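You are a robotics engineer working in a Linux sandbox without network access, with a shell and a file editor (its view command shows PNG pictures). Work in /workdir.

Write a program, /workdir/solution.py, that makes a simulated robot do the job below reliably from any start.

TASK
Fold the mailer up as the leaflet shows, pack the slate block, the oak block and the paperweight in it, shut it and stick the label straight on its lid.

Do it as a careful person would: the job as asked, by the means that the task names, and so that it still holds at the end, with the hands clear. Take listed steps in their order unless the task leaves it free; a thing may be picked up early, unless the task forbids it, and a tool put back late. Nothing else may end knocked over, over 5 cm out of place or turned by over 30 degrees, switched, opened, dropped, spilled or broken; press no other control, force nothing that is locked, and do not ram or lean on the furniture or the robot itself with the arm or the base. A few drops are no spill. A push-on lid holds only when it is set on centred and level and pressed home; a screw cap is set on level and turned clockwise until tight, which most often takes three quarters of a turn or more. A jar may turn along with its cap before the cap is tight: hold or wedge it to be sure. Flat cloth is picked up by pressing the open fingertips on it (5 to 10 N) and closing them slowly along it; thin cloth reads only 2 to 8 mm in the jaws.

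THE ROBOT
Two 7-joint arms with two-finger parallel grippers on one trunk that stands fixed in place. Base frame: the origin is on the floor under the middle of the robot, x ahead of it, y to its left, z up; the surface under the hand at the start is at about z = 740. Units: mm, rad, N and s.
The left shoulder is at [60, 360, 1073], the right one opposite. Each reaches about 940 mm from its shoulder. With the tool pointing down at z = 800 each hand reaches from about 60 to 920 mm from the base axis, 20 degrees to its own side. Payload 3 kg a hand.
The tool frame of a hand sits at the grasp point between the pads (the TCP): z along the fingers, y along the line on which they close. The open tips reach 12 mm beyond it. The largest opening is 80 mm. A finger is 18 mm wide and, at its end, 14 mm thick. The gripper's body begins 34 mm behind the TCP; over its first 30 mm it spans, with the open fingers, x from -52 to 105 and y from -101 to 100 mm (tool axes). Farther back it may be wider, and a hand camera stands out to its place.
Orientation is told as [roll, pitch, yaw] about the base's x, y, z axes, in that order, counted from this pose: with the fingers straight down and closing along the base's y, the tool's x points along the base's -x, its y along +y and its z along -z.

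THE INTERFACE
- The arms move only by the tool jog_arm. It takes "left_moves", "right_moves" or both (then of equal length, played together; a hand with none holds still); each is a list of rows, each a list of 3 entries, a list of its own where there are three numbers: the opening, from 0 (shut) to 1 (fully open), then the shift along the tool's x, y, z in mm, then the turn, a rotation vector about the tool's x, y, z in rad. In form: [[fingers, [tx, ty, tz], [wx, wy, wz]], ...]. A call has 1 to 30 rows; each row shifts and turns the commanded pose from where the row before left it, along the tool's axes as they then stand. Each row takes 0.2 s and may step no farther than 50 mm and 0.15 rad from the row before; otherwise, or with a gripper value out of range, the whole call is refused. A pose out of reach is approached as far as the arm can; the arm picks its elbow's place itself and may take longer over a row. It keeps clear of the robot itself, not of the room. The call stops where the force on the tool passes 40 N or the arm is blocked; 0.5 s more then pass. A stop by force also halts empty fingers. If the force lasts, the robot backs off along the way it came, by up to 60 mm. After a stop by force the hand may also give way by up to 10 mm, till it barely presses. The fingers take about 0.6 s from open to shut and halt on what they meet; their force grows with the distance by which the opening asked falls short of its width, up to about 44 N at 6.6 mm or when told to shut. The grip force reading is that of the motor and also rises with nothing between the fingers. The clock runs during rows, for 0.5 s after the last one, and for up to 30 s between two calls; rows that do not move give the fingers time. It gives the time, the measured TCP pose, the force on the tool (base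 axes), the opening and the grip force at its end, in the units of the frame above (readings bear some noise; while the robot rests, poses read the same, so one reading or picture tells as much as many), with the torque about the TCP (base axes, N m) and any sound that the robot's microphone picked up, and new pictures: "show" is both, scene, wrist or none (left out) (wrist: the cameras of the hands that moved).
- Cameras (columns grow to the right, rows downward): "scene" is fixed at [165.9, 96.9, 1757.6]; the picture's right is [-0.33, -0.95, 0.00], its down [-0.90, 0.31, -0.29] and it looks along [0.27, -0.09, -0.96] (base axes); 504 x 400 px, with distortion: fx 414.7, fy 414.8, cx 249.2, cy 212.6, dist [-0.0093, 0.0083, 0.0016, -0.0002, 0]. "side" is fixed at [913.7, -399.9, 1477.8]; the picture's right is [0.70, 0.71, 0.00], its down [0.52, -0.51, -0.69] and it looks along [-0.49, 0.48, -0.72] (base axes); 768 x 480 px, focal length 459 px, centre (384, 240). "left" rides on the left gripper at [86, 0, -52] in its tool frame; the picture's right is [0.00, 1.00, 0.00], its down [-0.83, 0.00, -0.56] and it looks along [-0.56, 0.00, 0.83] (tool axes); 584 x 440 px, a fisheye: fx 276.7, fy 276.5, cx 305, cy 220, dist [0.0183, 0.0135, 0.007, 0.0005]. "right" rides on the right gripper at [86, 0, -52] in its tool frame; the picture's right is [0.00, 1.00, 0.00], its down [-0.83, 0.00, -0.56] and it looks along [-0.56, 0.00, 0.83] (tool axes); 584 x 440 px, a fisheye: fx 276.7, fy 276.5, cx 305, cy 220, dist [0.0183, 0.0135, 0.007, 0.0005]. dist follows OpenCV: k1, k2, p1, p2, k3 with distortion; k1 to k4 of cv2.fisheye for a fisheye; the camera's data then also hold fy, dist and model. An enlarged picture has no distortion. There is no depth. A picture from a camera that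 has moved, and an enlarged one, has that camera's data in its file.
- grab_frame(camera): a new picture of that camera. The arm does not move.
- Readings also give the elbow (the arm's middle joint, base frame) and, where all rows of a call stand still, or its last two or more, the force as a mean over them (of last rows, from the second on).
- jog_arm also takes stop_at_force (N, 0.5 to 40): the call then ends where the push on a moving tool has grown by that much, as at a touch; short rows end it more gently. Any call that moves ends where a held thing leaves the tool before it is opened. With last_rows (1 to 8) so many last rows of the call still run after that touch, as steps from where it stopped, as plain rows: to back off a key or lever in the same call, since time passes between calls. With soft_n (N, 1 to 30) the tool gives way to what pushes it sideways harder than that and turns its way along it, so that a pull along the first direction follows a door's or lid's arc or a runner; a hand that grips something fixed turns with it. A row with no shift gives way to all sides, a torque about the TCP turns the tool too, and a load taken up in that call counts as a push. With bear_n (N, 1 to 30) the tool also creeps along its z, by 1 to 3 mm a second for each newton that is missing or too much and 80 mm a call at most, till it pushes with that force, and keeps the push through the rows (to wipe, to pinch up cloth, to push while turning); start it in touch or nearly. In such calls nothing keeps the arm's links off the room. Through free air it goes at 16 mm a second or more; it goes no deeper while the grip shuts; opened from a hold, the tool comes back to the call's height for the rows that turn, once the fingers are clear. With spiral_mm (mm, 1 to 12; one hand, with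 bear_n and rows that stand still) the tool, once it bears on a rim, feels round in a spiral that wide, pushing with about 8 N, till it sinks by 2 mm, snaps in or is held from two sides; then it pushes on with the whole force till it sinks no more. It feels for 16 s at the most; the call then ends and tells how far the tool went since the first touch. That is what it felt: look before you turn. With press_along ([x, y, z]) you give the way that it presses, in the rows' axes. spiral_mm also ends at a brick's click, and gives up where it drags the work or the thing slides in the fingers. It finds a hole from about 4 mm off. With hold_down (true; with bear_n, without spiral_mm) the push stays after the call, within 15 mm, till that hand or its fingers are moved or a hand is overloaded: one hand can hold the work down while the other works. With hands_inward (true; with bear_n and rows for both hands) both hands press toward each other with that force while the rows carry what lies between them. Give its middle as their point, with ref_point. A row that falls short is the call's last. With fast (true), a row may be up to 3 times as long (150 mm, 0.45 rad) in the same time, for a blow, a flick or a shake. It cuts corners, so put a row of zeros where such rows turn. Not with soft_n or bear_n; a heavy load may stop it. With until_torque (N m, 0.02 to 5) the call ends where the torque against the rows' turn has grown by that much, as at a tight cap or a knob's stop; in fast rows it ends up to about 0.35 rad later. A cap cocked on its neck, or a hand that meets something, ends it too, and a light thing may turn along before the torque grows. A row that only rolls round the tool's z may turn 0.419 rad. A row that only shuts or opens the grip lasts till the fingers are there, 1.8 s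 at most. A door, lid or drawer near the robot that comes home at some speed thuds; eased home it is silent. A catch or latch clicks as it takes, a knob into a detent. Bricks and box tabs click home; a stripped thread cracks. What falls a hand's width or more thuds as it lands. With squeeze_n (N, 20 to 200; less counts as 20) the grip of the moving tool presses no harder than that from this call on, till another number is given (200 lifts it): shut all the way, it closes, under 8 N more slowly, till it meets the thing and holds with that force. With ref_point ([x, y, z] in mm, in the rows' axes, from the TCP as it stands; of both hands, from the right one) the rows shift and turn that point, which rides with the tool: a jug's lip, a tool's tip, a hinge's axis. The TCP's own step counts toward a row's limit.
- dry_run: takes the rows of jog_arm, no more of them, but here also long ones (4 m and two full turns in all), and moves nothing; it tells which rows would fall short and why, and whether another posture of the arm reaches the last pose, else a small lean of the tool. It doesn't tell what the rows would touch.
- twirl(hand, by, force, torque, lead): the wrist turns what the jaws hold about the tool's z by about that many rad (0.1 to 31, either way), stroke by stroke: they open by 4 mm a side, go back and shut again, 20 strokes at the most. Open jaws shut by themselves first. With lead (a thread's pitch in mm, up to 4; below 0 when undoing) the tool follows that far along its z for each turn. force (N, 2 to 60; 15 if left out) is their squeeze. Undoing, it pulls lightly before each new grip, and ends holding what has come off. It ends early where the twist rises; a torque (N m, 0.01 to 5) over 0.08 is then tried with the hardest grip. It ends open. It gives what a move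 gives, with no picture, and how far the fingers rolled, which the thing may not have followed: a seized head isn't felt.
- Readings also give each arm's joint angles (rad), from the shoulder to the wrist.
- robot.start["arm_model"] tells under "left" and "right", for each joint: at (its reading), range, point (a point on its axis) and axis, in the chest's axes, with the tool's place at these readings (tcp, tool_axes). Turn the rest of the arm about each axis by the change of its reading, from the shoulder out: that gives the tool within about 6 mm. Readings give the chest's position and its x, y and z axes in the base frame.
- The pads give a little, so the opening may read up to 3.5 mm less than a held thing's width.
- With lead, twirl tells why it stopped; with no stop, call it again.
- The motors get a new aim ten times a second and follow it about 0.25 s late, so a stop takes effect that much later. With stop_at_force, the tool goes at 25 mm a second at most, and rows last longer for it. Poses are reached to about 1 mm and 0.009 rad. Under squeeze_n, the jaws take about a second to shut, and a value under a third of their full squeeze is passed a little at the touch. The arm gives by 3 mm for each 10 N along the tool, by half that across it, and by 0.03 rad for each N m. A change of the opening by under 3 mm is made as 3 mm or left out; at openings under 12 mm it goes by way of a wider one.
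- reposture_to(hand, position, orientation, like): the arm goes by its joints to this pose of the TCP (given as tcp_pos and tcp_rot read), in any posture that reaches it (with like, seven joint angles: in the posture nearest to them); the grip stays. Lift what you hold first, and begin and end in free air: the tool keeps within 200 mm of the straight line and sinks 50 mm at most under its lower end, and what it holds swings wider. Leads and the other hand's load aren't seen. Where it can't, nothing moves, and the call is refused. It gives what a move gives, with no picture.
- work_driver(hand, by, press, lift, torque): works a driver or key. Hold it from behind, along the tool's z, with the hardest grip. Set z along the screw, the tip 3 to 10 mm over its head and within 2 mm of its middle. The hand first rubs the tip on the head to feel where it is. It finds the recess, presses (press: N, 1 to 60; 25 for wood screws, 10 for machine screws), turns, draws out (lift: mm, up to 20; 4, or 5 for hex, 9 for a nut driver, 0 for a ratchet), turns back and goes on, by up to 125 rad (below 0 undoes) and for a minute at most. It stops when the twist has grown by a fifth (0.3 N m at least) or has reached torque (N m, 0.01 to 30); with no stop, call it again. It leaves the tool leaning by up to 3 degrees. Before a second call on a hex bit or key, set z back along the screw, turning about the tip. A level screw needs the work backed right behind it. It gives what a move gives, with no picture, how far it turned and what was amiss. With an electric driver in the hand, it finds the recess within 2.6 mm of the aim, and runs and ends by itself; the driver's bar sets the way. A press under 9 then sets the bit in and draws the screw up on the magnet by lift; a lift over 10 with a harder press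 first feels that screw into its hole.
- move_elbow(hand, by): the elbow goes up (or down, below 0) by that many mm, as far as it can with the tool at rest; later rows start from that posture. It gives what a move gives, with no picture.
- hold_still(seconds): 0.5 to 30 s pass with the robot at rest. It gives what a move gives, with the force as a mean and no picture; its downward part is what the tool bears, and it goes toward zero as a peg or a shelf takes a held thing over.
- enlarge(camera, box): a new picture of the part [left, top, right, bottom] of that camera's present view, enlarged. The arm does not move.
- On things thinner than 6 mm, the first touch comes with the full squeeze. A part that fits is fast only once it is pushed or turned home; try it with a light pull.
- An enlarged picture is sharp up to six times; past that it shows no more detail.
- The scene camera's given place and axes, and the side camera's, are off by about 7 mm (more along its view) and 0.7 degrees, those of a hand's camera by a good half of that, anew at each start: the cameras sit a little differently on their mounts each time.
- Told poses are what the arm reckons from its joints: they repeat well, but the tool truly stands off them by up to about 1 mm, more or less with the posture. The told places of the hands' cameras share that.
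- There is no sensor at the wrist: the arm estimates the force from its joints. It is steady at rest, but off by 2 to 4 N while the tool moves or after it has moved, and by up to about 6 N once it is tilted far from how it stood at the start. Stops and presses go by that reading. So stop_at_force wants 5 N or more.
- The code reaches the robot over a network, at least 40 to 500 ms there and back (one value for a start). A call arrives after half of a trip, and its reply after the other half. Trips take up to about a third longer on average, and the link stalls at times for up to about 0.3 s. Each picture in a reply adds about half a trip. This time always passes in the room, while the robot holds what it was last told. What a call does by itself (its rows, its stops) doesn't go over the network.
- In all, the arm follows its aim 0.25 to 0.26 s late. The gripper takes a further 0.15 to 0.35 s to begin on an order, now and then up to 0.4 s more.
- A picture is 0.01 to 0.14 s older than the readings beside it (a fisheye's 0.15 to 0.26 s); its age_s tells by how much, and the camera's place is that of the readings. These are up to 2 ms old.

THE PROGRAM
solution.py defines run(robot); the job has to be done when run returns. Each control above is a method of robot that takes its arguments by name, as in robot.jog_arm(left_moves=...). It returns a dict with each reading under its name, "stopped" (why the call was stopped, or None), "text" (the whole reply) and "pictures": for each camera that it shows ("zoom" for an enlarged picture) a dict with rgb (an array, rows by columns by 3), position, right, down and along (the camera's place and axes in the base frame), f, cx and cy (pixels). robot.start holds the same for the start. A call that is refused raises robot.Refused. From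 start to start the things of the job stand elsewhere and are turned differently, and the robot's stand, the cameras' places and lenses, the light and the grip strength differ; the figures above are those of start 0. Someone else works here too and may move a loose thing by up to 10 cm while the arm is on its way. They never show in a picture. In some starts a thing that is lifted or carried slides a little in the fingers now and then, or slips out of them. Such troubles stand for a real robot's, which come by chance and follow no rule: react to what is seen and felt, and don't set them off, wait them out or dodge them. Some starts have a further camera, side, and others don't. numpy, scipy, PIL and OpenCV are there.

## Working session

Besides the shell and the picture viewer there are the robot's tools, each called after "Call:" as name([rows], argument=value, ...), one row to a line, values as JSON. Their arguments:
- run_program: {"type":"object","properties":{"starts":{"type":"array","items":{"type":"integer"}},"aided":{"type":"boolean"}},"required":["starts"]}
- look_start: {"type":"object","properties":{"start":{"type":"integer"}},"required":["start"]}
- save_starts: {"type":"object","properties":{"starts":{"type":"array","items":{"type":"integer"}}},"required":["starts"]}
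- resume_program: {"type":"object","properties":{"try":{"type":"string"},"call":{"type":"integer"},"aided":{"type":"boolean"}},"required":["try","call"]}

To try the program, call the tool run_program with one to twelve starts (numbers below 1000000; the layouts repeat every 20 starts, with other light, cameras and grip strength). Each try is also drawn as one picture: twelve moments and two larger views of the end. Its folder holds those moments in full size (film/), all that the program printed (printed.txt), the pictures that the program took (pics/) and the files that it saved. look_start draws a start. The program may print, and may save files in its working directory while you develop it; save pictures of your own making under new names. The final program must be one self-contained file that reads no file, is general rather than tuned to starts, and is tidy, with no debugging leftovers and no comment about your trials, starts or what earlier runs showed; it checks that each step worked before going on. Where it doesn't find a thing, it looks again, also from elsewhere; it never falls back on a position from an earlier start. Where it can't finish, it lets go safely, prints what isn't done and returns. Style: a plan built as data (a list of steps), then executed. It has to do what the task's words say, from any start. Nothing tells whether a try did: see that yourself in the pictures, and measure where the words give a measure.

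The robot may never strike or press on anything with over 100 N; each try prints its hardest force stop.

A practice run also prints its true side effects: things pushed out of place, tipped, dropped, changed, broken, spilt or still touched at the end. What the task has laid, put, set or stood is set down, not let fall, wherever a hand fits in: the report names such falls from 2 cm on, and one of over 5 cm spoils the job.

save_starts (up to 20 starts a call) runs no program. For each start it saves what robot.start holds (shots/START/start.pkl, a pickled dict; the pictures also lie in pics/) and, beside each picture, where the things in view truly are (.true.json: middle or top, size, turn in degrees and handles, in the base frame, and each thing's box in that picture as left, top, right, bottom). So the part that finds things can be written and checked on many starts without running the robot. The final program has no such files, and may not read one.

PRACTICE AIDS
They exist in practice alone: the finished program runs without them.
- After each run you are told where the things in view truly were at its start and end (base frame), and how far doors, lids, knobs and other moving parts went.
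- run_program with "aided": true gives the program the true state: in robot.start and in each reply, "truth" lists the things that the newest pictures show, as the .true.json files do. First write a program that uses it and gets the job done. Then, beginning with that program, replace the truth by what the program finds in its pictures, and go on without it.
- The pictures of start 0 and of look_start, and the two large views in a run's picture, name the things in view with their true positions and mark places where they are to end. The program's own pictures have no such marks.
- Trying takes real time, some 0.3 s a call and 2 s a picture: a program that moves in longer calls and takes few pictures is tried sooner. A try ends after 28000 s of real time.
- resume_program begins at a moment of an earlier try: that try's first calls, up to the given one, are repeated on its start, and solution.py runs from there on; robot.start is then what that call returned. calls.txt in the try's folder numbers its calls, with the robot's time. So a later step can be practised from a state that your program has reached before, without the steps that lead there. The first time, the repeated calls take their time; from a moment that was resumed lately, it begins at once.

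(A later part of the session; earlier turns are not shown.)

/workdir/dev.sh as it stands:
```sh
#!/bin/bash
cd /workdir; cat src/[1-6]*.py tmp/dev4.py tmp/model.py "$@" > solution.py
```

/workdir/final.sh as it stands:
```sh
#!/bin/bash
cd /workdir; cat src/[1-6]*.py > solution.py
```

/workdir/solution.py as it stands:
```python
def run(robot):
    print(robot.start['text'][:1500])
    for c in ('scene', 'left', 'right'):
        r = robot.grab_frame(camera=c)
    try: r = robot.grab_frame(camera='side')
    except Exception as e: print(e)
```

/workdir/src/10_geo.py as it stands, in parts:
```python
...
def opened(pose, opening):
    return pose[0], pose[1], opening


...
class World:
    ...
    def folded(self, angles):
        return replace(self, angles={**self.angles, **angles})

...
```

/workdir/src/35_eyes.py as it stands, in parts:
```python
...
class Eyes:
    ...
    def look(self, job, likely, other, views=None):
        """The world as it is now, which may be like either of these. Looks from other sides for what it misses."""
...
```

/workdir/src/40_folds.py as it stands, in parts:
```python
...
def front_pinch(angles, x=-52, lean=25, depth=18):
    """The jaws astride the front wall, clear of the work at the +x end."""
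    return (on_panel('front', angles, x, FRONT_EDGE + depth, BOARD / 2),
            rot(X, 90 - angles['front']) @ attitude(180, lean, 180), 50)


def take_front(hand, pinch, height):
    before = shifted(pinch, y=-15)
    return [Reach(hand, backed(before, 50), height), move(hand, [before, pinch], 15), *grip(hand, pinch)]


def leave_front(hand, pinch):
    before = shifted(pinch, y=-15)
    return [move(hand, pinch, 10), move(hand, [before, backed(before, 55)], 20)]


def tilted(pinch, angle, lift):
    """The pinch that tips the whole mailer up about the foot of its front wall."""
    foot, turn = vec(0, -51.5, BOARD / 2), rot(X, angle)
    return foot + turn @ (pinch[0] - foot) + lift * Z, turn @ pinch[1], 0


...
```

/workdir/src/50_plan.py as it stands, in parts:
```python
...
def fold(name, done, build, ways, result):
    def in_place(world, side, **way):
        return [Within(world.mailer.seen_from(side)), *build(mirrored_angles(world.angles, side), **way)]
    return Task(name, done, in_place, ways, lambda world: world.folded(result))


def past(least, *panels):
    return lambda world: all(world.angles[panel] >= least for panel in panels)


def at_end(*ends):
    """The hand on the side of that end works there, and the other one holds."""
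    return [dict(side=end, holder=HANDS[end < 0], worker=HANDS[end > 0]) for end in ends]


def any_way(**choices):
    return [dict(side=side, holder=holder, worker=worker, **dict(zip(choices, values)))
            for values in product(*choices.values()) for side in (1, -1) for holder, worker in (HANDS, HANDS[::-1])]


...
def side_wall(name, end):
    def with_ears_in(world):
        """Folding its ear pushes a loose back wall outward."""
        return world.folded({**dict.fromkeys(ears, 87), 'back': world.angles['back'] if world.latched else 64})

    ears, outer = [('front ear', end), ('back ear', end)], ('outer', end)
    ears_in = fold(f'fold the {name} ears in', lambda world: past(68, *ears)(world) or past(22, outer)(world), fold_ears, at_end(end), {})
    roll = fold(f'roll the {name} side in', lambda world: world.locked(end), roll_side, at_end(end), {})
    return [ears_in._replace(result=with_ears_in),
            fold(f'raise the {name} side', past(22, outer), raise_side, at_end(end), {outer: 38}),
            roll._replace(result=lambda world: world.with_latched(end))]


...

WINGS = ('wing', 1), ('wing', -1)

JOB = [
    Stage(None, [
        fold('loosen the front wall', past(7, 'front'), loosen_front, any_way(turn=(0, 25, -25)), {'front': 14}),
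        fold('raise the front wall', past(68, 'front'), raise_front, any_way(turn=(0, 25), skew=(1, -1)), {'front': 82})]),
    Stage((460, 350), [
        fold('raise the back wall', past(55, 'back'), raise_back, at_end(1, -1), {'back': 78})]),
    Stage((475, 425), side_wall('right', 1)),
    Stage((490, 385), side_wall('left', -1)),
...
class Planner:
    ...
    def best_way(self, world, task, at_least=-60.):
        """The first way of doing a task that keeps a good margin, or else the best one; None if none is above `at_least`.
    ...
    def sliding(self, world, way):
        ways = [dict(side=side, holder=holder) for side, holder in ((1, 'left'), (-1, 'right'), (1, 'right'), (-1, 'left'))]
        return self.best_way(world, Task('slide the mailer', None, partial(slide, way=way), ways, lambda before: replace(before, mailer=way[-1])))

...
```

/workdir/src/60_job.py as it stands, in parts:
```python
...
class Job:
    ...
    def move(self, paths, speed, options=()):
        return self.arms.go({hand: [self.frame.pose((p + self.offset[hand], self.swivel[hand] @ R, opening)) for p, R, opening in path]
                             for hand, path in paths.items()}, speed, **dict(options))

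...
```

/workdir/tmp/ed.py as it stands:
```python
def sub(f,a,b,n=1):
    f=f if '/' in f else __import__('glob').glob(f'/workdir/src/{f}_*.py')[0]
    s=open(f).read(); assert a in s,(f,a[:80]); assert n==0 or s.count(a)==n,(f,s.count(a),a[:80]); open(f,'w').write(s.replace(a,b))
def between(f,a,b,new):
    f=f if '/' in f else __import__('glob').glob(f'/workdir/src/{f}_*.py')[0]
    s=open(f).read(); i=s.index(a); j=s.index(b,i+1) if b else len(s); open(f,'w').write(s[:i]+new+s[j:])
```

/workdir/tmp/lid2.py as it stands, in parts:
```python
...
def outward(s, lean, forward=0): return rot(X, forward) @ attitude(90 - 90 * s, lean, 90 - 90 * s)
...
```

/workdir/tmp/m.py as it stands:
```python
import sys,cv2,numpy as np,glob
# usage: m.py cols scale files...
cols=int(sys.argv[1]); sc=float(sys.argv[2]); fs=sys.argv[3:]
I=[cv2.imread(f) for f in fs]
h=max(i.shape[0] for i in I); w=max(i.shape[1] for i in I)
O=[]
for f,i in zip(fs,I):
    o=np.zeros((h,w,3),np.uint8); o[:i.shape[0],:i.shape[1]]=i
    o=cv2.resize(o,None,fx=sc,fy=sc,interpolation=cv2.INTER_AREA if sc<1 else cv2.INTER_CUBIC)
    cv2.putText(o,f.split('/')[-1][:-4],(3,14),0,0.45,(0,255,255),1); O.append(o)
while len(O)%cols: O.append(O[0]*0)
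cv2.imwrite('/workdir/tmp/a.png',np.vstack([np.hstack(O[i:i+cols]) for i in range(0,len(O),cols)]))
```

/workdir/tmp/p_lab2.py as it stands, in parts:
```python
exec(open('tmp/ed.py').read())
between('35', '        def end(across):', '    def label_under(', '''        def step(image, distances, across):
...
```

```bash
cd /workdir; ls runs/117_start308/pics runs/118_start308/pics; python3 tmp/m.py 3 1 $(ls $PWD/runs/118_start308/pics/*.png | tail -3) $(ls $PWD/runs/117_start308/pics/*.png | tail -3); sed -n 215,364p src/40_folds.py
```

```text
runs/117_start308/pics:
268_scene.json
268_scene.png
269_left.json
269_left.png
270_right.json
270_right.png
271_side.json
271_side.png

runs/118_start308/pics:
266_scene.json
266_scene.png
267_left.json
267_left.png
268_right.json
268_right.png
269_side.json
269_side.png
        A tab that digs into the floor on the way comes free when they ease off."""
        def squeeze(z):
            job.move({worker: [astride(0, 90, z)] * 4}, 5, {'squeeze_n': 200})
            return job.arms.width(worker) < 11

        def part(z, lower):
            job.move({worker: [astride(12, 90, between) for between in np.linspace(z, lower, 7)[1:]]}, 2)

        def bear(opening, z, force):
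            while z > 18 and (tare - job.push(worker))[2] < (12 if 'click' in job.arms.heard else force):
                z -= 1.5
                job.move({worker: [astride(opening, 90, z)]}, 1, {'squeeze_n': 20})
            return z

        tare, pressed = job.push(worker), 0
        for _ in range(6):
            with suppress(Setback):     # jaws that rub under the push may stop the arm, which does no harm
                if squeeze(39):
                    part(39, 33)
                    if 'click' not in job.arms.heard and squeeze(33):
                        z, pressed = bear(0, 33, 25), pressed + 1
                        part(z, z - .6)
                        bear(12, z - .6, 28)
                        job.wait(4)
            if job.arms.width(worker) < 14:
                job.move({worker: [astride(12, 90)]}, 3)
            if 'click' in job.arms.heard or pressed > 1 and outer > 75:
                job.world = job.world.with_latched(job.frame.side)
                return
            job.move({worker: [astride(job.arms.width(worker) + 5, 88)] * 3}, 5)

    def is_home(job):
        if job.frame.side not in job.world.latched:
            raise Setback('the tab of the inner wall did not click home')

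    def by_tuck(wall, opening=0, forward=0):
        return on_panel('tuck', {'back': wall}, -45, TUCK_EDGE - 20, BOARD / 2), rot(X, wall - 90 + forward) @ attitude(180), opening

    if angles['outer', -1] < 75:
        pinch, upright = by_tuck(angles['back'], 70, min(14, 90 - angles['back'])), shifted(by_tuck(88.5), z=-1)
        hold = [Reach(holder, backed(pinch, 40), HIGH), move(holder, pinch, 15), *grip(holder, pinch),
                move(holder, [by_tuck(wall) for wall in np.linspace(angles['back'], 82, 3)[1:]] + [upright], 10)]
        let_go = [move(holder, opened(upright, 40), 10), move(holder, backed(opened(upright, 40), 50), 20)]
    else:
        hold, let_go = take_front(holder, front_pinch(angles), HIGH), leave_front(holder, front_pinch(angles))
    outer, rolled = angles['outer', 1], angles['rim', 1] + angles['inner', 1]
    if outer > 75:
        roll = [Reach(worker, astride(52, 69.5, 100), HIGH)]
    elif rolled > 65:
        roll = [Reach(worker, shifted(cupping(outer - 12, 40, FULL), 60, 0, 50), HIGH), move(worker, cupping(outer - 12, 40, FULL), 12),
                move(worker, [cupping(wall, 40, FULL) for wall in np.linspace(outer, 90, 4)], 6),
                move(worker, [cupping(90, lean, opening) for lean, opening in ((40, 66), (40, 52), (25, 52), (10, 52))], 8),
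                move(worker, rolling(90, 128), 8)]
    else:
        roll = [Reach(worker, shifted(rolling(38, 0), x=20), HIGH),
                move(worker, [rolling(*at) for at in ((38, 0), (50, 6), (70, 12), (90, 15), (90, 30), (90, 50))], 10),
                move(worker, [rolling(90, part) for part in (70, 90, 110, 128)], 8)]
    return [*hold, *roll, move(worker, [astride(opening, 95.5 - opening / 2) for opening in (52, 52, 42, 42, 32, 32, 22, 22)], 5),
            Call(press_home), move(worker, [astride(24, 90)] * 2, 3), move(worker, astride(24, 90, 106), 15), *let_go, Call(is_home)]


# ---------------------------------------------------------------- the lid
# Nothing latches the lid: the spring of its wings and its tuck holds it, so these are creased no further than need be.

def lid_angles(lid, tuck=0, wing=0):
    return {'back': 90, 'lid': lid, 'tuck': tuck, ('wing', 1): wing}


def tuck_pinch(lid, tuck, opening=0, ahead=0):
    """The jaws astride the tuck's edge at the -x end, where turning it is mostly a roll of the wrist."""
    return (on_panel('tuck', lid_angles(lid, tuck), -58, LID_EDGE + 44, BOARD / 2),
            rot(X, lid + tuck + ahead) @ attitude(0, 70, 180), opening)


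def take_tuck(hand, angles):
    pinch = tuck_pinch(angles['lid'], angles['tuck'], 60)
    return [Reach(hand, backed(pinch, 55), HIGH), move(hand, pinch, 15), *grip(hand, pinch)]


def leave_tuck(hand, lid, tuck):
    pinch = tuck_pinch(lid, tuck, 60)
    return [move(hand, opened(pinch, 0), 12, turn=.1), move(hand, pinch, 10), move(hand, backed(pinch, 70), 20)]


def crease_tuck(angles, holder, worker):
    """Here the holding hand is at the +x end."""
    pinch = mirrored(front_pinch(angles))
    return [*take_front(holder, pinch, HIGH), *take_tuck(worker, angles),
            move(worker, [tuck_pinch(lid, tuck, ahead=3) for lid, tuck in ((-3, 12), (-6, 25), (-9, 45), (-11, 65), (-12, 86))], 12, turn=.1),
            Wait(6), *leave_tuck(worker, -2, 52), *leave_front(holder, pinch)]


def crease_lid(angles, worker):
    return [*take_tuck(worker, angles),
            move(worker, [tuck_pinch(lid, tuck) for lid, tuck in ((20, 28), (35, 22), (50, 20), (62, 20))], 12, turn=.1),
            Wait(8), move(worker, tuck_pinch(48, 30), 12, turn=.1), *leave_tuck(worker, 36, 42)]


def on_wing(wing, lid):
    R, bent = rot(X, .7 * lid) @ attitude(-90, 32, 0), lid_angles(lid, wing=wing)
    return tip_at(on_panel(('wing', 1), bent, 127, 177), panel_normal(('wing', 1), bent), R, FULL, finger_towards(R, -X))


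def crease_wing(angles, holder, worker):
    lid = 14
    return [*take_tuck(holder, angles), move(holder, tuck_pinch(lid, 22), 12, turn=.1),
            Reach(worker, shifted(on_wing(-15, lid), 30, 0, 60), HIGH), move(worker, on_wing(-15, lid), 20),
            move(worker, [on_wing(wing, lid) for wing in (0, 20, 40, 60, 80, 92)], 8),
            move(worker, [on_wing(60, lid), on_wing(35, lid), shifted(on_wing(35, lid), 30, 0, 80)], 12),
            *leave_tuck(holder, 28, 42)]


def put_wings_in(angles, holder, worker):
    """Both hands press the wings square and draw the lid down till the side walls have them."""
    def both(poses, speed):
        return Move({worker: poses, holder: [mirrored(pose) for pose in poses]}, speed, {'turn': .06})

    start = shifted(on_wing(25, angles['lid']), 20, 0, 50)
    return [Reach(worker, start, HIGH), Reach(holder, mirrored(start), HIGH), both([on_wing(25, angles['lid'])], 15),
            both([on_wing(*at) for at in ((55, 24), (75, 20), (95, 20), (95, 30), (95, 40), (70, 40))], 6),
            both([shifted(on_wing(70, 40), 25), shifted(on_wing(70, 40), 70, 0, 90)], 15)]


def shut_lid(angles, holder, worker):
    """Rolls the tuck down with one finger and shuts the lid with the other."""
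    def on_tuck(lid, tuck, radius, back=0, opening=None):
        R, bent = rot(X, -back) @ attitude(0), lid_angles(lid, tuck)
        point = on_panel('tuck', bent, 22, LID_EDGE + radius)
        if opening is None:
            hinge, corner = on_panel('lid', bent, 0, 118.3), on_panel('lid', bent, 0, LID_EDGE)
            opening = np.interp(point[2], [hinge[2], corner[2]], [hinge[1], corner[1]]) - point[1]
        return point - R @ vec(0, finger_towards(R, -Y) * opening / 2, 12), R, opening

    def on_lid(lid, spare):
        point = on_panel('lid', lid_angles(lid), 22, LID_EDGE - 48)
        opening = point[1] - on_panel('lid', lid_angles(lid), 0, LID_EDGE, BOARD / 2)[1] + BOARD / 2 + spare
        return point + vec(0, -opening / 2, 12), attitude(0), opening

    start = on_tuck(angles['lid'], min(angles['tuck'] - 8, 60), 46, 15, 78)
    rolling = ((40, 55, 46, 10, 78), (42, 70, 46, 5, 78), (44, 85, 46, 0, 78), (46, 100, 46, 0, 78), (48, 113, 44), (55, 113, 36), (62, 112, 28))
    closing = ((66, 8), (72, 12), (80, 14), (86, 16), (90, 16))
    R = attitude(180, 22, 180)
    rim = vec(-96.5, 7, 69.5) - 12 * R[:, 2], R, 56
    return [Reach(holder, backed(rim, 30), HIGH), move(holder, shifted(rim, z=6), 8), *bear_down(holder, rim, 14),
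            Reach(worker, shifted(start, z=30), HIGH), move(worker, start, 10),
            *[move(worker, [on_tuck(*at)] * 2, 5) for at in rolling], *[move(worker, [on_lid(*at)] * 2, 4) for at in closing],
            move(worker, shifted(on_lid(90, 16), z=-6), 2), Wait(10), move(worker, shifted(on_lid(90, 16), z=6), 3),
            move(worker, shifted(on_lid(90, 16), z=60), 15), move(holder, backed(rim, 14), 4), move(holder, backed(rim, 50), 15)]
```

View /workdir/tmp/a.png

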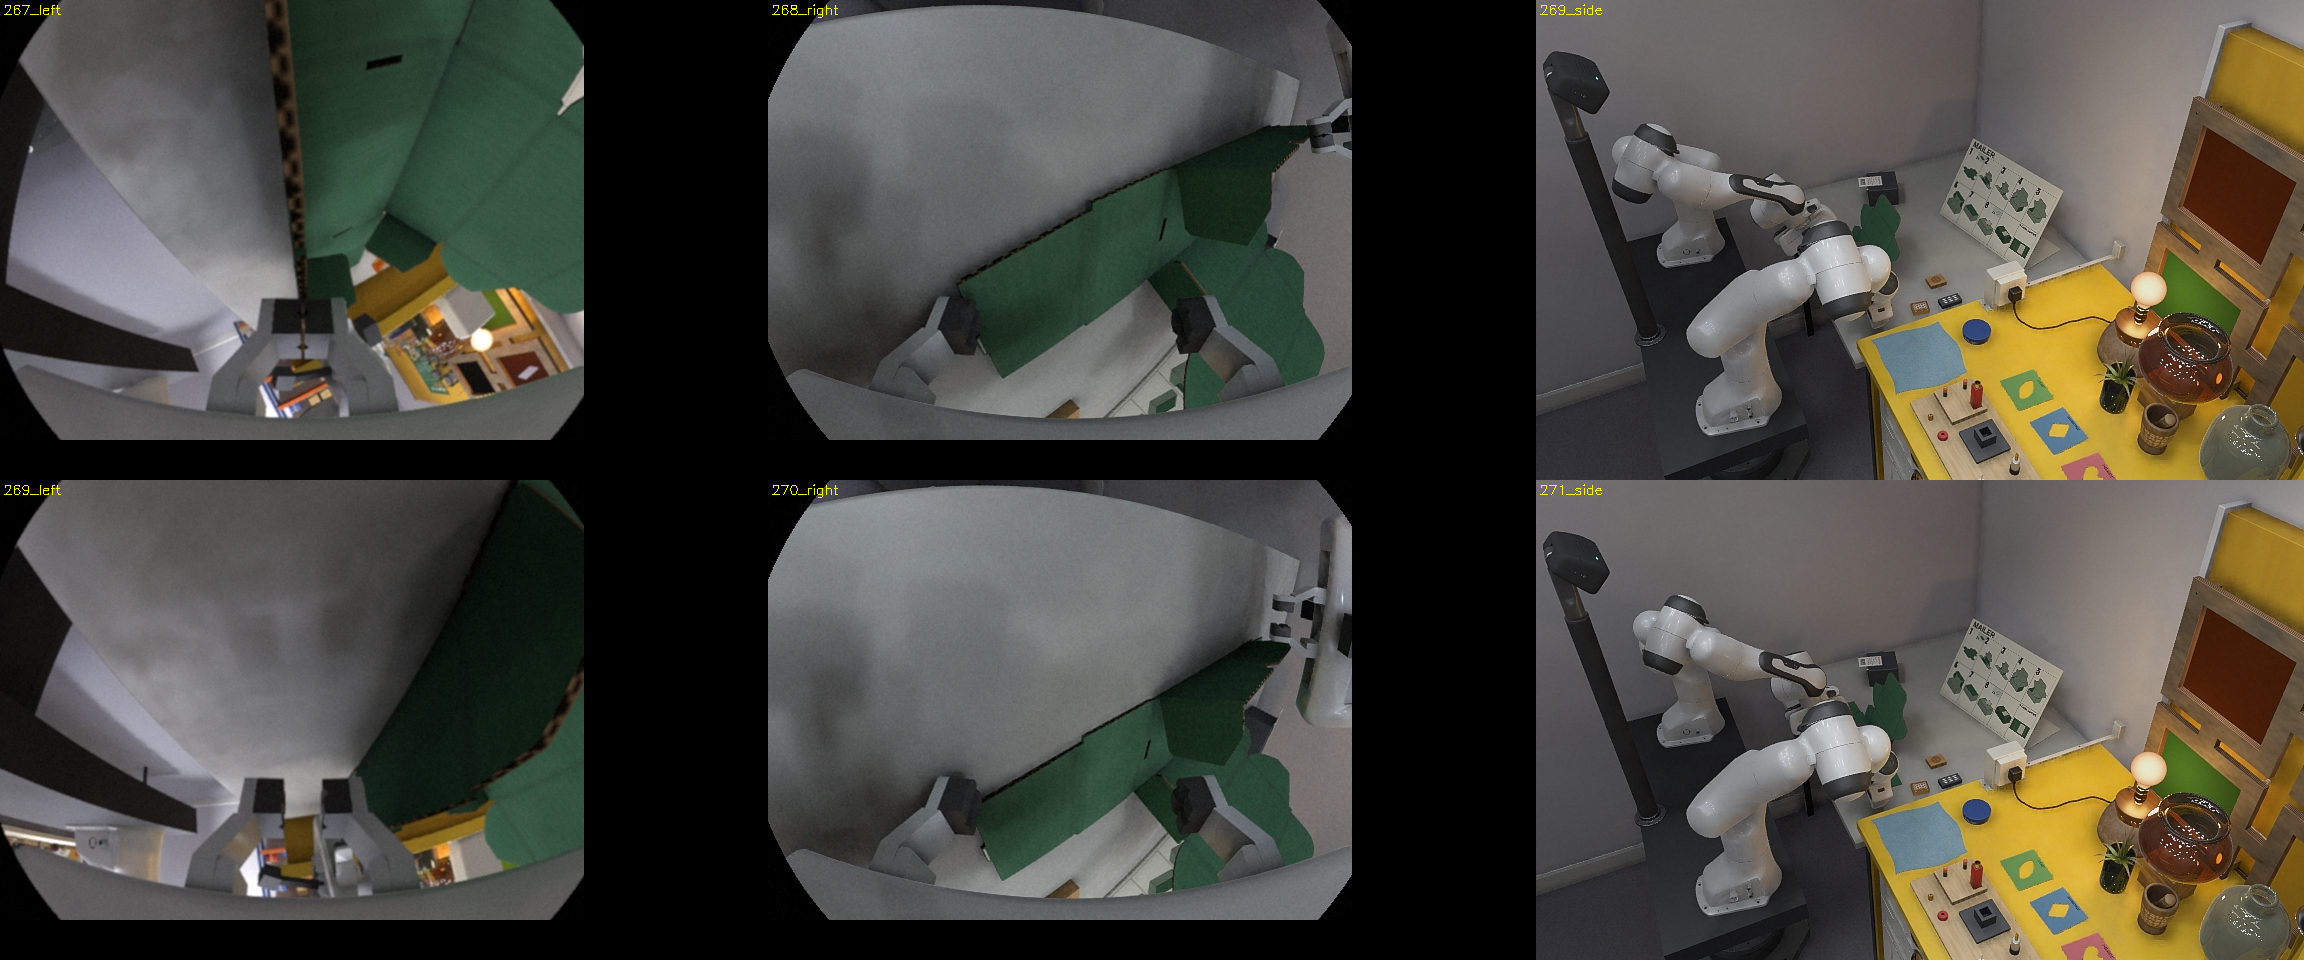

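```bash
cd /workdir; cat > tmp/p_fr.py <<'EOF'
exec(open('tmp/ed.py').read())
sub('40', '''def tilted(pinch, angle, lift):''', '''def straighten_front(angles, holder):
    """Stands a creased front wall up again that was pushed outward. The table holds the floor against that turn."""
    upright = front_pinch({'front': 91})
    return [*take_front(holder, front_pinch(angles), HIGH), move(holder, opened(upright, 0), 6, turn=.07), Wait(4), *leave_front(holder, upright)]


def tilted(pinch, angle, lift):''')
sub('50', '''def at_end(*ends):''', '''def either(*conditions):
    return lambda world: any(condition(world) for condition in conditions)


def at_end(*ends):''')
sub('50', '''lambda world: past(68, *ears)(world) or past(22, outer)(world), fold_ears''', '''either(past(68, *ears), past(22, outer)), fold_ears''')
sub('50', '''WINGS = ('wing', 1), ('wing', -1)
''', '''WINGS = ('wing', 1), ('wing', -1)
FRONT_HOLDS = [dict(side=side, holder=holder) for side, holder in ((1, 'left'), (-1, 'right'), (1, 'right'), (-1, 'left'))]
''')
sub('50', '''        fold('raise the front wall', past(68, 'front'), raise_front, any_way(turn=(0, 25), skew=(1, -1)), {'front': 82})]),
    Stage((460, 350), [
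        fold('raise the back wall', past(55, 'back'), raise_back, at_end(1, -1), {'back': 78})]),
''', '''        fold('raise the front wall', either(past(68, 'front'), past(30, 'front', 'back')), raise_front,
             any_way(turn=(0, 25), skew=(1, -1)), {'front': 82})]),
    Stage((460, 350), [
        fold('raise the back wall', either(past(55, 'back'), past(45, ('back ear', 1))), raise_back, at_end(1, -1), {'back': 78})]),
    Stage(None, [
        fold('straighten the front wall', past(68, 'front'), straighten_front, FRONT_HOLDS, {'front': 82})]),
''')
sub('50', '''        ways = [dict(side=side, holder=holder) for side, holder in ((1, 'left'), (-1, 'right'), (1, 'right'), (-1, 'left'))]
        return self.best_way(world, Task('slide the mailer', None, partial(slide, way=way), ways, lambda before: replace(before, mailer=way[-1])))''',
'''        task = Task('slide the mailer', None, partial(slide, way=way), FRONT_HOLDS, lambda before: replace(before, mailer=way[-1]))
        return self.best_way(world, task)''')
EOF
python3 tmp/p_fr.py; cat > tmp/s1.py <<'EOF'
STOP = 'roll the right side in'
_restore = restore
def restore(robot):
    job = _restore(robot)
    job.world = job.eyes.look(job, job.world, job.world.folded({('outer', 1): 38}))
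    return job
EOF
python3 tmp/mk.py 116_start308 240 tmp/s1.py; python3 -m py_compile solution.py
```

```text
(no output)
```

Call:
resume_program(try="115_start308", call=235, aided=true)

```text
start 308: the program ran to its end; ended at 613 s after 89 calls; force stops 0; side effects: none; picture: runs/119_start308/film.png
truly, at the start (base frame, mm): mailer middle [555.0, 78.0, 741.0], turned -90.0 degrees; slate block middle [777.0, -94.0, 748.0], turned -9.0 degrees; mailer inside top [559.0, 78.0, 743.0], turned -90.0 degrees; oak block middle [777.0, -162.0, 748.0], turned 4.0 degrees; paperweight middle [607.0, -241.0, 749.0], turned -11.0 degrees; label middle [692.0, 383.0, 815.0], turned -107.0 degrees; label feeder middle [731.0, 371.0, 777.0], turned -107.0 degrees; mailer left inner wall middle [557.0, 278.0, 741.0], turned to -0.0 degrees (shut 90.0, open 0.0); mailer left wall top middle [556.0, 242.0, 741.0], turned to -0.0 degrees (shut 90.0, open 0.0); lamp plug middle [790.0, -460.0, 932.0], turned 0.0 degrees; mailer left back ear middle [640.0, 190.0, 741.0], turned to 0.0 degrees (shut 90.0, open 0.0); mailer left outer wall middle [556.0, 205.0, 741.0], turned to -0.0 degrees (shut 90.0, open 0.0); mailer left lid wing middle [724.0, 183.0, 741.0], turned to 0.0 degrees (shut 90.0, open 0.0); silver polish tin lid middle [655.0, -500.0, 879.0], turned -90.0 degrees; silver polish tin middle [655.0, -500.0, 870.0], turned -90.0 degrees; mailer left front ear middle [473.0, 191.0, 741.0], turned to -0.0 degrees (shut 90.0, open 0.0)
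truly, at the end (base frame, mm): mailer middle [482.0, 36.0, 741.0], turned -89.0 degrees; slate block middle [706.0, -251.0, 748.0], turned 0.0 degrees; mailer inside top [486.0, 36.0, 743.0], turned -89.0 degrees; oak block middle [706.0, -150.0, 748.0], turned 0.0 degrees; paperweight middle [607.0, -241.0, 749.0], turned -11.0 degrees; label middle [692.0, 383.0, 815.0], turned -107.0 degrees; mailer left lid wing middle [532.0, 143.0, 858.0], turned to -0.0 degrees (shut 90.0, open 0.0); polishing cloth middle [485.0, -504.0, 861.0], its own corners [[386.0, -397.0, 861.0], [375.0, -591.0, 861.0], [572.0, -604.0, 862.0], [583.0, -410.0, 862.0]], 100% lying open; mailer right lid wing middle [535.0, -70.0, 858.0], turned to -1.2 degrees (shut 90.0, open 0.0); mailer tuck flap middle [532.0, 37.0, 938.0], turned to -1.4 degrees (shut 90.0, open 0.0); mailer left inner wall middle [479.0, 236.0, 742.0], turned to 0.3 degrees (shut 90.0, open 0.0); mailer left front ear middle [428.0, 148.0, 774.0], turned to -0.7 degrees (shut 90.0, open 0.0); mailer left wall top middle [480.0, 200.0, 742.0], turned to -0.4 degrees (shut 90.0, open 0.0); mailer right wall top middle [483.0, -54.0, 809.0], turned to 89.8 degrees (shut 90.0, open 0.0); mailer left back ear middle [533.0, 149.0, 774.0], turned to -1.2 degrees (shut 90.0, open 0.0); silver polish tin lid middle [655.0, -500.0, 879.0], turned -90.0 degrees
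truly, parts that move: mailer left inner wall turns from 90 (shut) to 0 (open) degrees: -0 at the start, -0 to 0.3 on the way, 0.3 at the end; mailer left wall top turns from 90 (shut) to 0 (open) degrees: -0 at the start, -0.4 to -0 on the way, -0.4 at the end; mailer left back ear turns from 90 (shut) to 0 (open) degrees: 0 at the start, -1.3 to 0 on the way, -1.2 at the end; mailer left outer wall turns from 90 (shut) to 0 (open) degrees: -0 at the start, -0 to 0.6 on the way, 0.5 at the end; mailer left lid wing turns from 90 (shut) to 0 (open) degrees: 0 at the start, 0 to 0 on the way, -0 at the end; mailer left front ear turns from 90 (shut) to 0 (open) degrees: -0 at the start, -0.8 to -0 on the way, -0.7 at the end; mailer front wall turns from 90 (shut) to 0 (open) degrees: 66.2 at the start, 54.1 to 90.7 on the way, 88.4 at the end; mailer right inner wall turns from 90 (shut) to 0 (open) degrees: 0.5 at the start, 0.5 to 111.6 on the way, 89.6 at the end
243 t=450 (528,39,-92) [F=67 B=68 rFe=87 rBe=87 lBe=-3] > straighten the front wall  1,l m=25 (1r 0s)
257 t=479 (529,38,-91) [F=82 B=69 rFe=87 rBe=87 lBe=-3] > slide the mailer (475,35,-90) 1,l m=25 (24r 9s)
272 t=509 (475,35,-90) [F=82 B=70 rFe=87 rBe=87 lBe=-3] > raise the right side  1,l,r m=-3 (2r 1s)
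295 t=550 (475,35,-90) [F=82 B=69 rFe=87 rBe=87 rO=38 lBe=-3] > roll the right side in  1,l,r m=22 (2r 1s)
```

```bash
cd /workdir; ./final.sh; python3 -m py_compile solution.py && echo ok; cp -r src old/src_v13; cp solution.py old/solution_v13.py; export OMP_NUM_THREADS=1; timeout 200 python3 tmp/fake3.py 12 2>&1 | tail -8
```

```text
ok
0 t=729 (535,70,-90) [F=89 B=89 rI=90 lI=90] > pack the paperweight  r,0,140.0 m=14 (19r 5s)
0 t=767 (535,70,-90) [F=89 B=89 rI=90 lI=90] > crease the tuck  1,r,l m=25 (16r 4s)
0 t=815 (535,70,-90) [F=89 B=89 K=42 rI=90 lI=90] > crease the lid  -1,r m=25 (751r 34s)
0 t=850 (535,70,-90) [F=89 B=89 L=35 K=36 rI=90 lI=90] > crease the left wing  -1,r,l m=25 (1r 0s)
0 t=892 (535,70,-90) [F=89 B=89 L=28 K=36 rI=90 lI=90 lLw=34] > crease the right wing  1,l,r m=25 (1r 0s)
0 t=935 (535,70,-90) [F=89 B=89 L=26 K=36 rI=90 rLw=34 lI=90 lLw=34] > put the wings in  1,l,r m=25 (1r 0s)
0 t=962 (535,70,-90) [F=89 B=89 L=39 K=40 rI=90 rLw=88 lI=90 lLw=88] > shut the lid  -1,r,l m=25 (1r 0s)
0 t=1050 (535,70,-90) [F=89 B=89 L=91 K=90 rI=90 rLw=88 lI=90 lLw=88] > lay the label on  1,r,l,0,-22,45 m=14 (120r 3s)
```

Call:
run_program(starts=[312,313,314,315,316,317,318,319,326,327,328,329])

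```text
start 312: the program ran to its end; ended at 1525 s after 717 calls; force stops 0; side effects: none; picture: runs/120_start312/film.png
truly, at the start (base frame, mm): mailer middle [484.0, 141.0, 741.0], turned -129.0 degrees; slate block middle [701.0, -135.0, 748.0], turned 49.0 degrees; mailer inside top [487.0, 138.0, 743.0], turned -129.0 degrees; oak block middle [595.0, -157.0, 748.0], turned -124.0 degrees; paperweight middle [792.0, -147.0, 749.0], turned -95.0 degrees; label middle [695.0, 438.0, 815.0], turned -115.0 degrees; mailer left front ear middle [489.0, 281.0, 741.0], turned to -0.0 degrees (shut 90.0, open 0.0); mailer front wall middle [418.0, 194.0, 741.0], turned to 0.0 degrees (shut 90.0, open 0.0); mailer left outer wall middle [563.0, 240.0, 741.0], turned to -0.0 degrees (shut 90.0, open 0.0); mailer left wall top middle [586.0, 269.0, 741.0], turned to -0.0 degrees (shut 90.0, open 0.0); mailer right lid wing middle [549.0, -47.0, 741.0], turned to 0.0 degrees (shut 90.0, open 0.0); mailer left inner wall middle [608.0, 297.0, 741.0], turned to -0.0 degrees (shut 90.0, open 0.0); mailer left back ear middle [620.0, 177.0, 741.0], turned to 0.0 degrees (shut 90.0, open 0.0); mailer right front ear middle [349.0, 105.0, 741.0], turned to -0.0 degrees (shut 90.0, open 0.0); mailer right back ear middle [479.0, 1.0, 741.0], turned to 0.0 degrees (shut 90.0, open 0.0); mailer back wall middle [551.0, 88.0, 741.0], turned to -0.0 degrees (shut 90.0, open 0.0)
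truly, at the end (base frame, mm): mailer middle [517.0, 73.0, 741.0], turned -85.0 degrees; slate block middle [508.0, 124.0, 751.0], turned -176.0 degrees; mailer inside top [521.0, 73.0, 743.0], turned -85.0 degrees; oak block middle [511.0, 85.0, 751.0], turned 4.0 degrees; paperweight middle [515.0, 37.0, 752.0], turned -175.0 degrees; label middle [516.0, 58.0, 808.0], turned -85.0 degrees; polishing cloth middle [485.0, -504.0, 861.0], its own corners [[386.0, -397.0, 861.0], [375.0, -591.0, 861.0], [572.0, -604.0, 862.0], [583.0, -410.0, 862.0]], 100% lying open; mailer left wall top middle [508.0, 163.0, 808.0], turned to 92.7 degrees (shut 90.0, open 0.0); mailer left front ear middle [480.0, 160.0, 774.0], turned to 89.5 degrees (shut 90.0, open 0.0); mailer left outer wall middle [508.0, 166.0, 775.0], turned to 89.6 degrees (shut 90.0, open 0.0); mailer left lid wing middle [511.0, 155.0, 782.0], turned to 89.0 degrees (shut 90.0, open 0.0); mailer left inner wall middle [509.0, 159.0, 776.0], turned to 86.8 degrees (shut 90.0, open 0.0); mailer left back ear middle [537.0, 165.0, 773.0], turned to 89.5 degrees (shut 90.0, open 0.0); silver polish tin lid middle [655.0, -500.0, 879.0], turned -90.0 degrees; silver polish tin middle [655.0, -500.0, 870.0], turned -90.0 degrees; mailer lid middle [517.0, 73.0, 806.0], turned to 91.5 degrees (shut 90.0, open 0.0)
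truly, parts that move: mailer left front ear turns from 90 (shut) to 0 (open) degrees: -0 at the start, -9.2 to 161.2 on the way, 89.5 at the end; mailer front wall turns from 90 (shut) to 0 (open) degrees: 0 at the start, 0 to 139.5 on the way, 89.5 at the end; mailer left outer wall turns from 90 (shut) to 0 (open) degrees: -0 at the start, -0.4 to 90.5 on the way, 89.6 at the end; mailer left wall top turns from 90 (shut) to 0 (open) degrees: -0 at the start, -0.7 to 99.1 on the way, 92.7 at the end; mailer right lid wing turns from 90 (shut) to 0 (open) degrees: 0 at the start, -7.9 to 90.4 on the way, 88.1 at the end; mailer left inner wall turns from 90 (shut) to 0 (open) degrees: -0 at the start, -0 to 109 on the way, 86.8 at the end; mailer left back ear turns from 90 (shut) to 0 (open) degrees: 0 at the start, -4 to 160.7 on the way, 89.5 at the end; mailer right front ear turns from 90 (shut) to 0 (open) degrees: -0 at the start, -9.2 to 159.6 on the way, 89.5 at the end

start 313: the program ran to its end; ended at 1659 s after 762 calls; force stops 0; side effects: none; picture: runs/120_start313/film.png
truly, at the start (base frame, mm): mailer middle [459.0, 174.0, 741.0], turned 150.0 degrees; slate block middle [719.0, -74.0, 748.0], turned 42.0 degrees; mailer inside top [457.0, 171.0, 743.0], turned 150.0 degrees; oak block middle [639.0, -233.0, 748.0], turned 38.0 degrees; paperweight middle [542.0, -131.0, 749.0], turned -57.0 degrees; label middle [643.0, 427.0, 815.0], turned -67.0 degrees; silver polish tin lid middle [605.0, -450.0, 879.0], turned -90.0 degrees; silver polish tin middle [605.0, -450.0, 870.0], turned -90.0 degrees; mailer right front ear middle [404.0, 303.0, 741.0], turned to -0.0 degrees (shut 90.0, open 0.0); mailer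 front wall middle [502.0, 247.0, 741.0], turned to 0.0 degrees (shut 90.0, open 0.0); mailer right outer wall middle [349.0, 238.0, 741.0], turned to -0.0 degrees (shut 90.0, open 0.0); mailer right wall top middle [318.0, 257.0, 741.0], turned to -0.0 degrees (shut 90.0, open 0.0); mailer right inner wall middle [287.0, 275.0, 741.0], turned to -0.0 degrees (shut 90.0, open 0.0); mailer left front ear middle [598.0, 189.0, 741.0], turned to -0.0 degrees (shut 90.0, open 0.0); polishing cloth middle [435.0, -454.0, 861.0], its own corners [[336.0, -347.0, 861.0], [325.0, -541.0, 861.0], [522.0, -554.0, 862.0], [533.0, -360.0, 862.0]], 100% lying open; mailer right back ear middle [319.0, 159.0, 741.0], turned to 0.0 degrees (shut 90.0, open 0.0)
truly, at the end (base frame, mm): mailer middle [536.0, 113.0, 741.0], turned -101.0 degrees; slate block middle [540.0, 165.0, 751.0], turned -11.0 degrees; mailer inside top [540.0, 113.0, 743.0], turned -101.0 degrees; oak block middle [533.0, 125.0, 751.0], turned -11.0 degrees; paperweight middle [524.0, 79.0, 752.0], turned -11.0 degrees; label middle [533.0, 99.0, 808.0], turned -100.0 degrees; polishing cloth middle [435.0, -454.0, 861.0], its own corners [[336.0, -347.0, 861.0], [325.0, -541.0, 861.0], [522.0, -554.0, 862.0], [533.0, -360.0, 862.0]], 100% lying open; silver polish tin lid middle [605.0, -450.0, 879.0], turned -90.0 degrees; silver polish tin middle [605.0, -450.0, 870.0], turned -90.0 degrees; mailer left wall top middle [552.0, 202.0, 808.0], turned to 93.2 degrees (shut 90.0, open 0.0); mailer left front ear middle [524.0, 207.0, 774.0], turned to 89.5 degrees (shut 90.0, open 0.0); mailer left lid wing middle [553.0, 194.0, 782.0], turned to 88.1 degrees (shut 90.0, open 0.0); mailer left outer wall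 middle [553.0, 205.0, 775.0], turned to 89.6 degrees (shut 90.0, open 0.0); mailer left inner wall middle [552.0, 199.0, 775.0], turned to 87.2 degrees (shut 90.0, open 0.0); mailer lid middle [536.0, 113.0, 806.0], turned to 91.5 degrees (shut 90.0, open 0.0); mailer left back ear middle [580.0, 197.0, 773.0], turned to 89.5 degrees (shut 90.0, open 0.0)
truly, parts that move: mailer right front ear turns from 90 (shut) to 0 (open) degrees: -0 at the start, -9.3 to 157 on the way, 89.5 at the end; mailer front wall turns from 90 (shut) to 0 (open) degrees: 0 at the start, 0 to 139.5 on the way, 89.4 at the end; mailer right outer wall turns from 90 (shut) to 0 (open) degrees: -0 at the start, -0 to 90.4 on the way, 89.6 at the end; mailer right wall top turns from 90 (shut) to 0 (open) degrees: -0 at the start, -0 to 95 on the way, 93.1 at the end; mailer right inner wall turns from 90 (shut) to 0 (open) degrees: -0 at the start, -0 to 112.5 on the way, 87.3 at the end; mailer left front ear turns from 90 (shut) to 0 (open) degrees: -0 at the start, -9.3 to 161.2 on the way, 89.5 at the end; mailer right back ear turns from 90 (shut) to 0 (open) degrees: 0 at the start, -1 to 148.7 on the way, 89.5 at the end; mailer left lid wing turns from 90 (shut) to 0 (open) degrees: 0 at the start, -5.5 to 91.8 on the way, 88.1 at the end

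start 314: the program ran to its end; ended at 1523 s after 728 calls; force stops 0; side effects: none; picture: runs/120_start314/film.png
truly, at the start (base frame, mm): mailer middle [364.0, 50.0, 741.0], turned -78.0 degrees; slate block middle [692.0, -154.0, 748.0], turned 94.0 degrees; mailer inside top [368.0, 51.0, 743.0], turned -78.0 degrees; oak block middle [603.0, -119.0, 748.0], turned -155.0 degrees; paperweight middle [684.0, 31.0, 749.0], turned 82.0 degrees; label middle [430.0, 490.0, 815.0], turned -124.0 degrees; silver polish tin lid middle [555.0, -450.0, 879.0], turned -90.0 degrees; silver polish tin middle [555.0, -450.0, 870.0], turned -90.0 degrees; label feeder middle [463.0, 468.0, 777.0], turned -124.0 degrees; mailer right inner wall middle [406.0, -145.0, 741.0], turned to -0.0 degrees (shut 90.0, open 0.0); polishing cloth middle [385.0, -454.0, 861.0], its own corners [[286.0, -347.0, 861.0], [275.0, -541.0, 861.0], [472.0, -554.0, 862.0], [483.0, -360.0, 862.0]], 100% lying open; mailer right lid wing middle [551.0, -18.0, 741.0], turned to 0.0 degrees (shut 90.0, open 0.0); mailer right back ear middle [469.0, -42.0, 741.0], turned to 0.0 degrees (shut 90.0, open 0.0); mailer right wall top middle [399.0, -110.0, 741.0], turned to -0.0 degrees (shut 90.0, open 0.0); mailer right outer wall middle [391.0, -74.0, 741.0], turned to -0.0 degrees (shut 90.0, open 0.0); mailer left lid wing middle [505.0, 190.0, 741.0], turned to 0.0 degrees (shut 90.0, open 0.0)
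truly, at the end (base frame, mm): mailer middle [478.0, 57.0, 741.0], turned -89.0 degrees; slate block middle [472.0, 109.0, 751.0], turned 1.0 degrees; mailer inside top [482.0, 57.0, 743.0], turned -89.0 degrees; oak block middle [471.0, 69.0, 751.0], turned -179.0 degrees; paperweight middle [475.0, 21.0, 752.0], turned -179.0 degrees; label middle [479.0, 39.0, 808.0], turned -88.0 degrees; polishing cloth middle [385.0, -454.0, 861.0], its own corners [[286.0, -347.0, 861.0], [275.0, -541.0, 861.0], [472.0, -554.0, 862.0], [483.0, -360.0, 862.0]], 100% lying open; silver polish tin lid middle [555.0, -450.0, 879.0], turned -90.0 degrees; silver polish tin middle [555.0, -450.0, 870.0], turned -90.0 degrees; mailer left wall top middle [475.0, 147.0, 808.0], turned to 93.0 degrees (shut 90.0, open 0.0); lamp plug middle [690.0, -410.0, 932.0], turned 0.0 degrees; label feeder middle [463.0, 467.0, 777.0], turned -124.0 degrees; mailer left outer wall middle [475.0, 150.0, 775.0], turned to 89.6 degrees (shut 90.0, open 0.0); mailer left lid wing middle [478.0, 139.0, 782.0], turned to 89.0 degrees (shut 90.0, open 0.0); mailer left front ear middle [446.0, 146.0, 774.0], turned to 89.5 degrees (shut 90.0, open 0.0); mailer left inner wall middle [476.0, 143.0, 776.0], turned to 86.4 degrees (shut 90.0, open 0.0)
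truly, parts that move: mailer right inner wall turns from 90 (shut) to 0 (open) degrees: -0 at the start, -0 to 110.7 on the way, 88 at the end; mailer right lid wing turns from 90 (shut) to 0 (open) degrees: 0 at the start, -1.3 to 91.4 on the way, 88.1 at the end; mailer right back ear turns from 90 (shut) to 0 (open) degrees: 0 at the start, -5.2 to 145.4 on the way, 89.5 at the end; mailer right wall top turns from 90 (shut) to 0 (open) degrees: -0 at the start, -0.7 to 95.1 on the way, 92.3 at the end; mailer right outer wall turns from 90 (shut) to 0 (open) degrees: -0 at the start, -0 to 90.4 on the way, 89.6 at the end; mailer left lid wing turns from 90 (shut) to 0 (open) degrees: 0 at the start, -8.2 to 90.5 on the way, 89 at the end; mailer left back ear turns from 90 (shut) to 0 (open) degrees: 0 at the start, -1.3 to 161.5 on the way, 89.5 at the end; mailer left inner wall turns from 90 (shut) to 0 (open) degrees: -0 at the start, -0 to 109.7 on the way, 86.4 at the end

start 315: the program ran to its end; ended at 1271 s after 633 calls; force stops 0; side effects: none; picture: runs/120_start315/film.png
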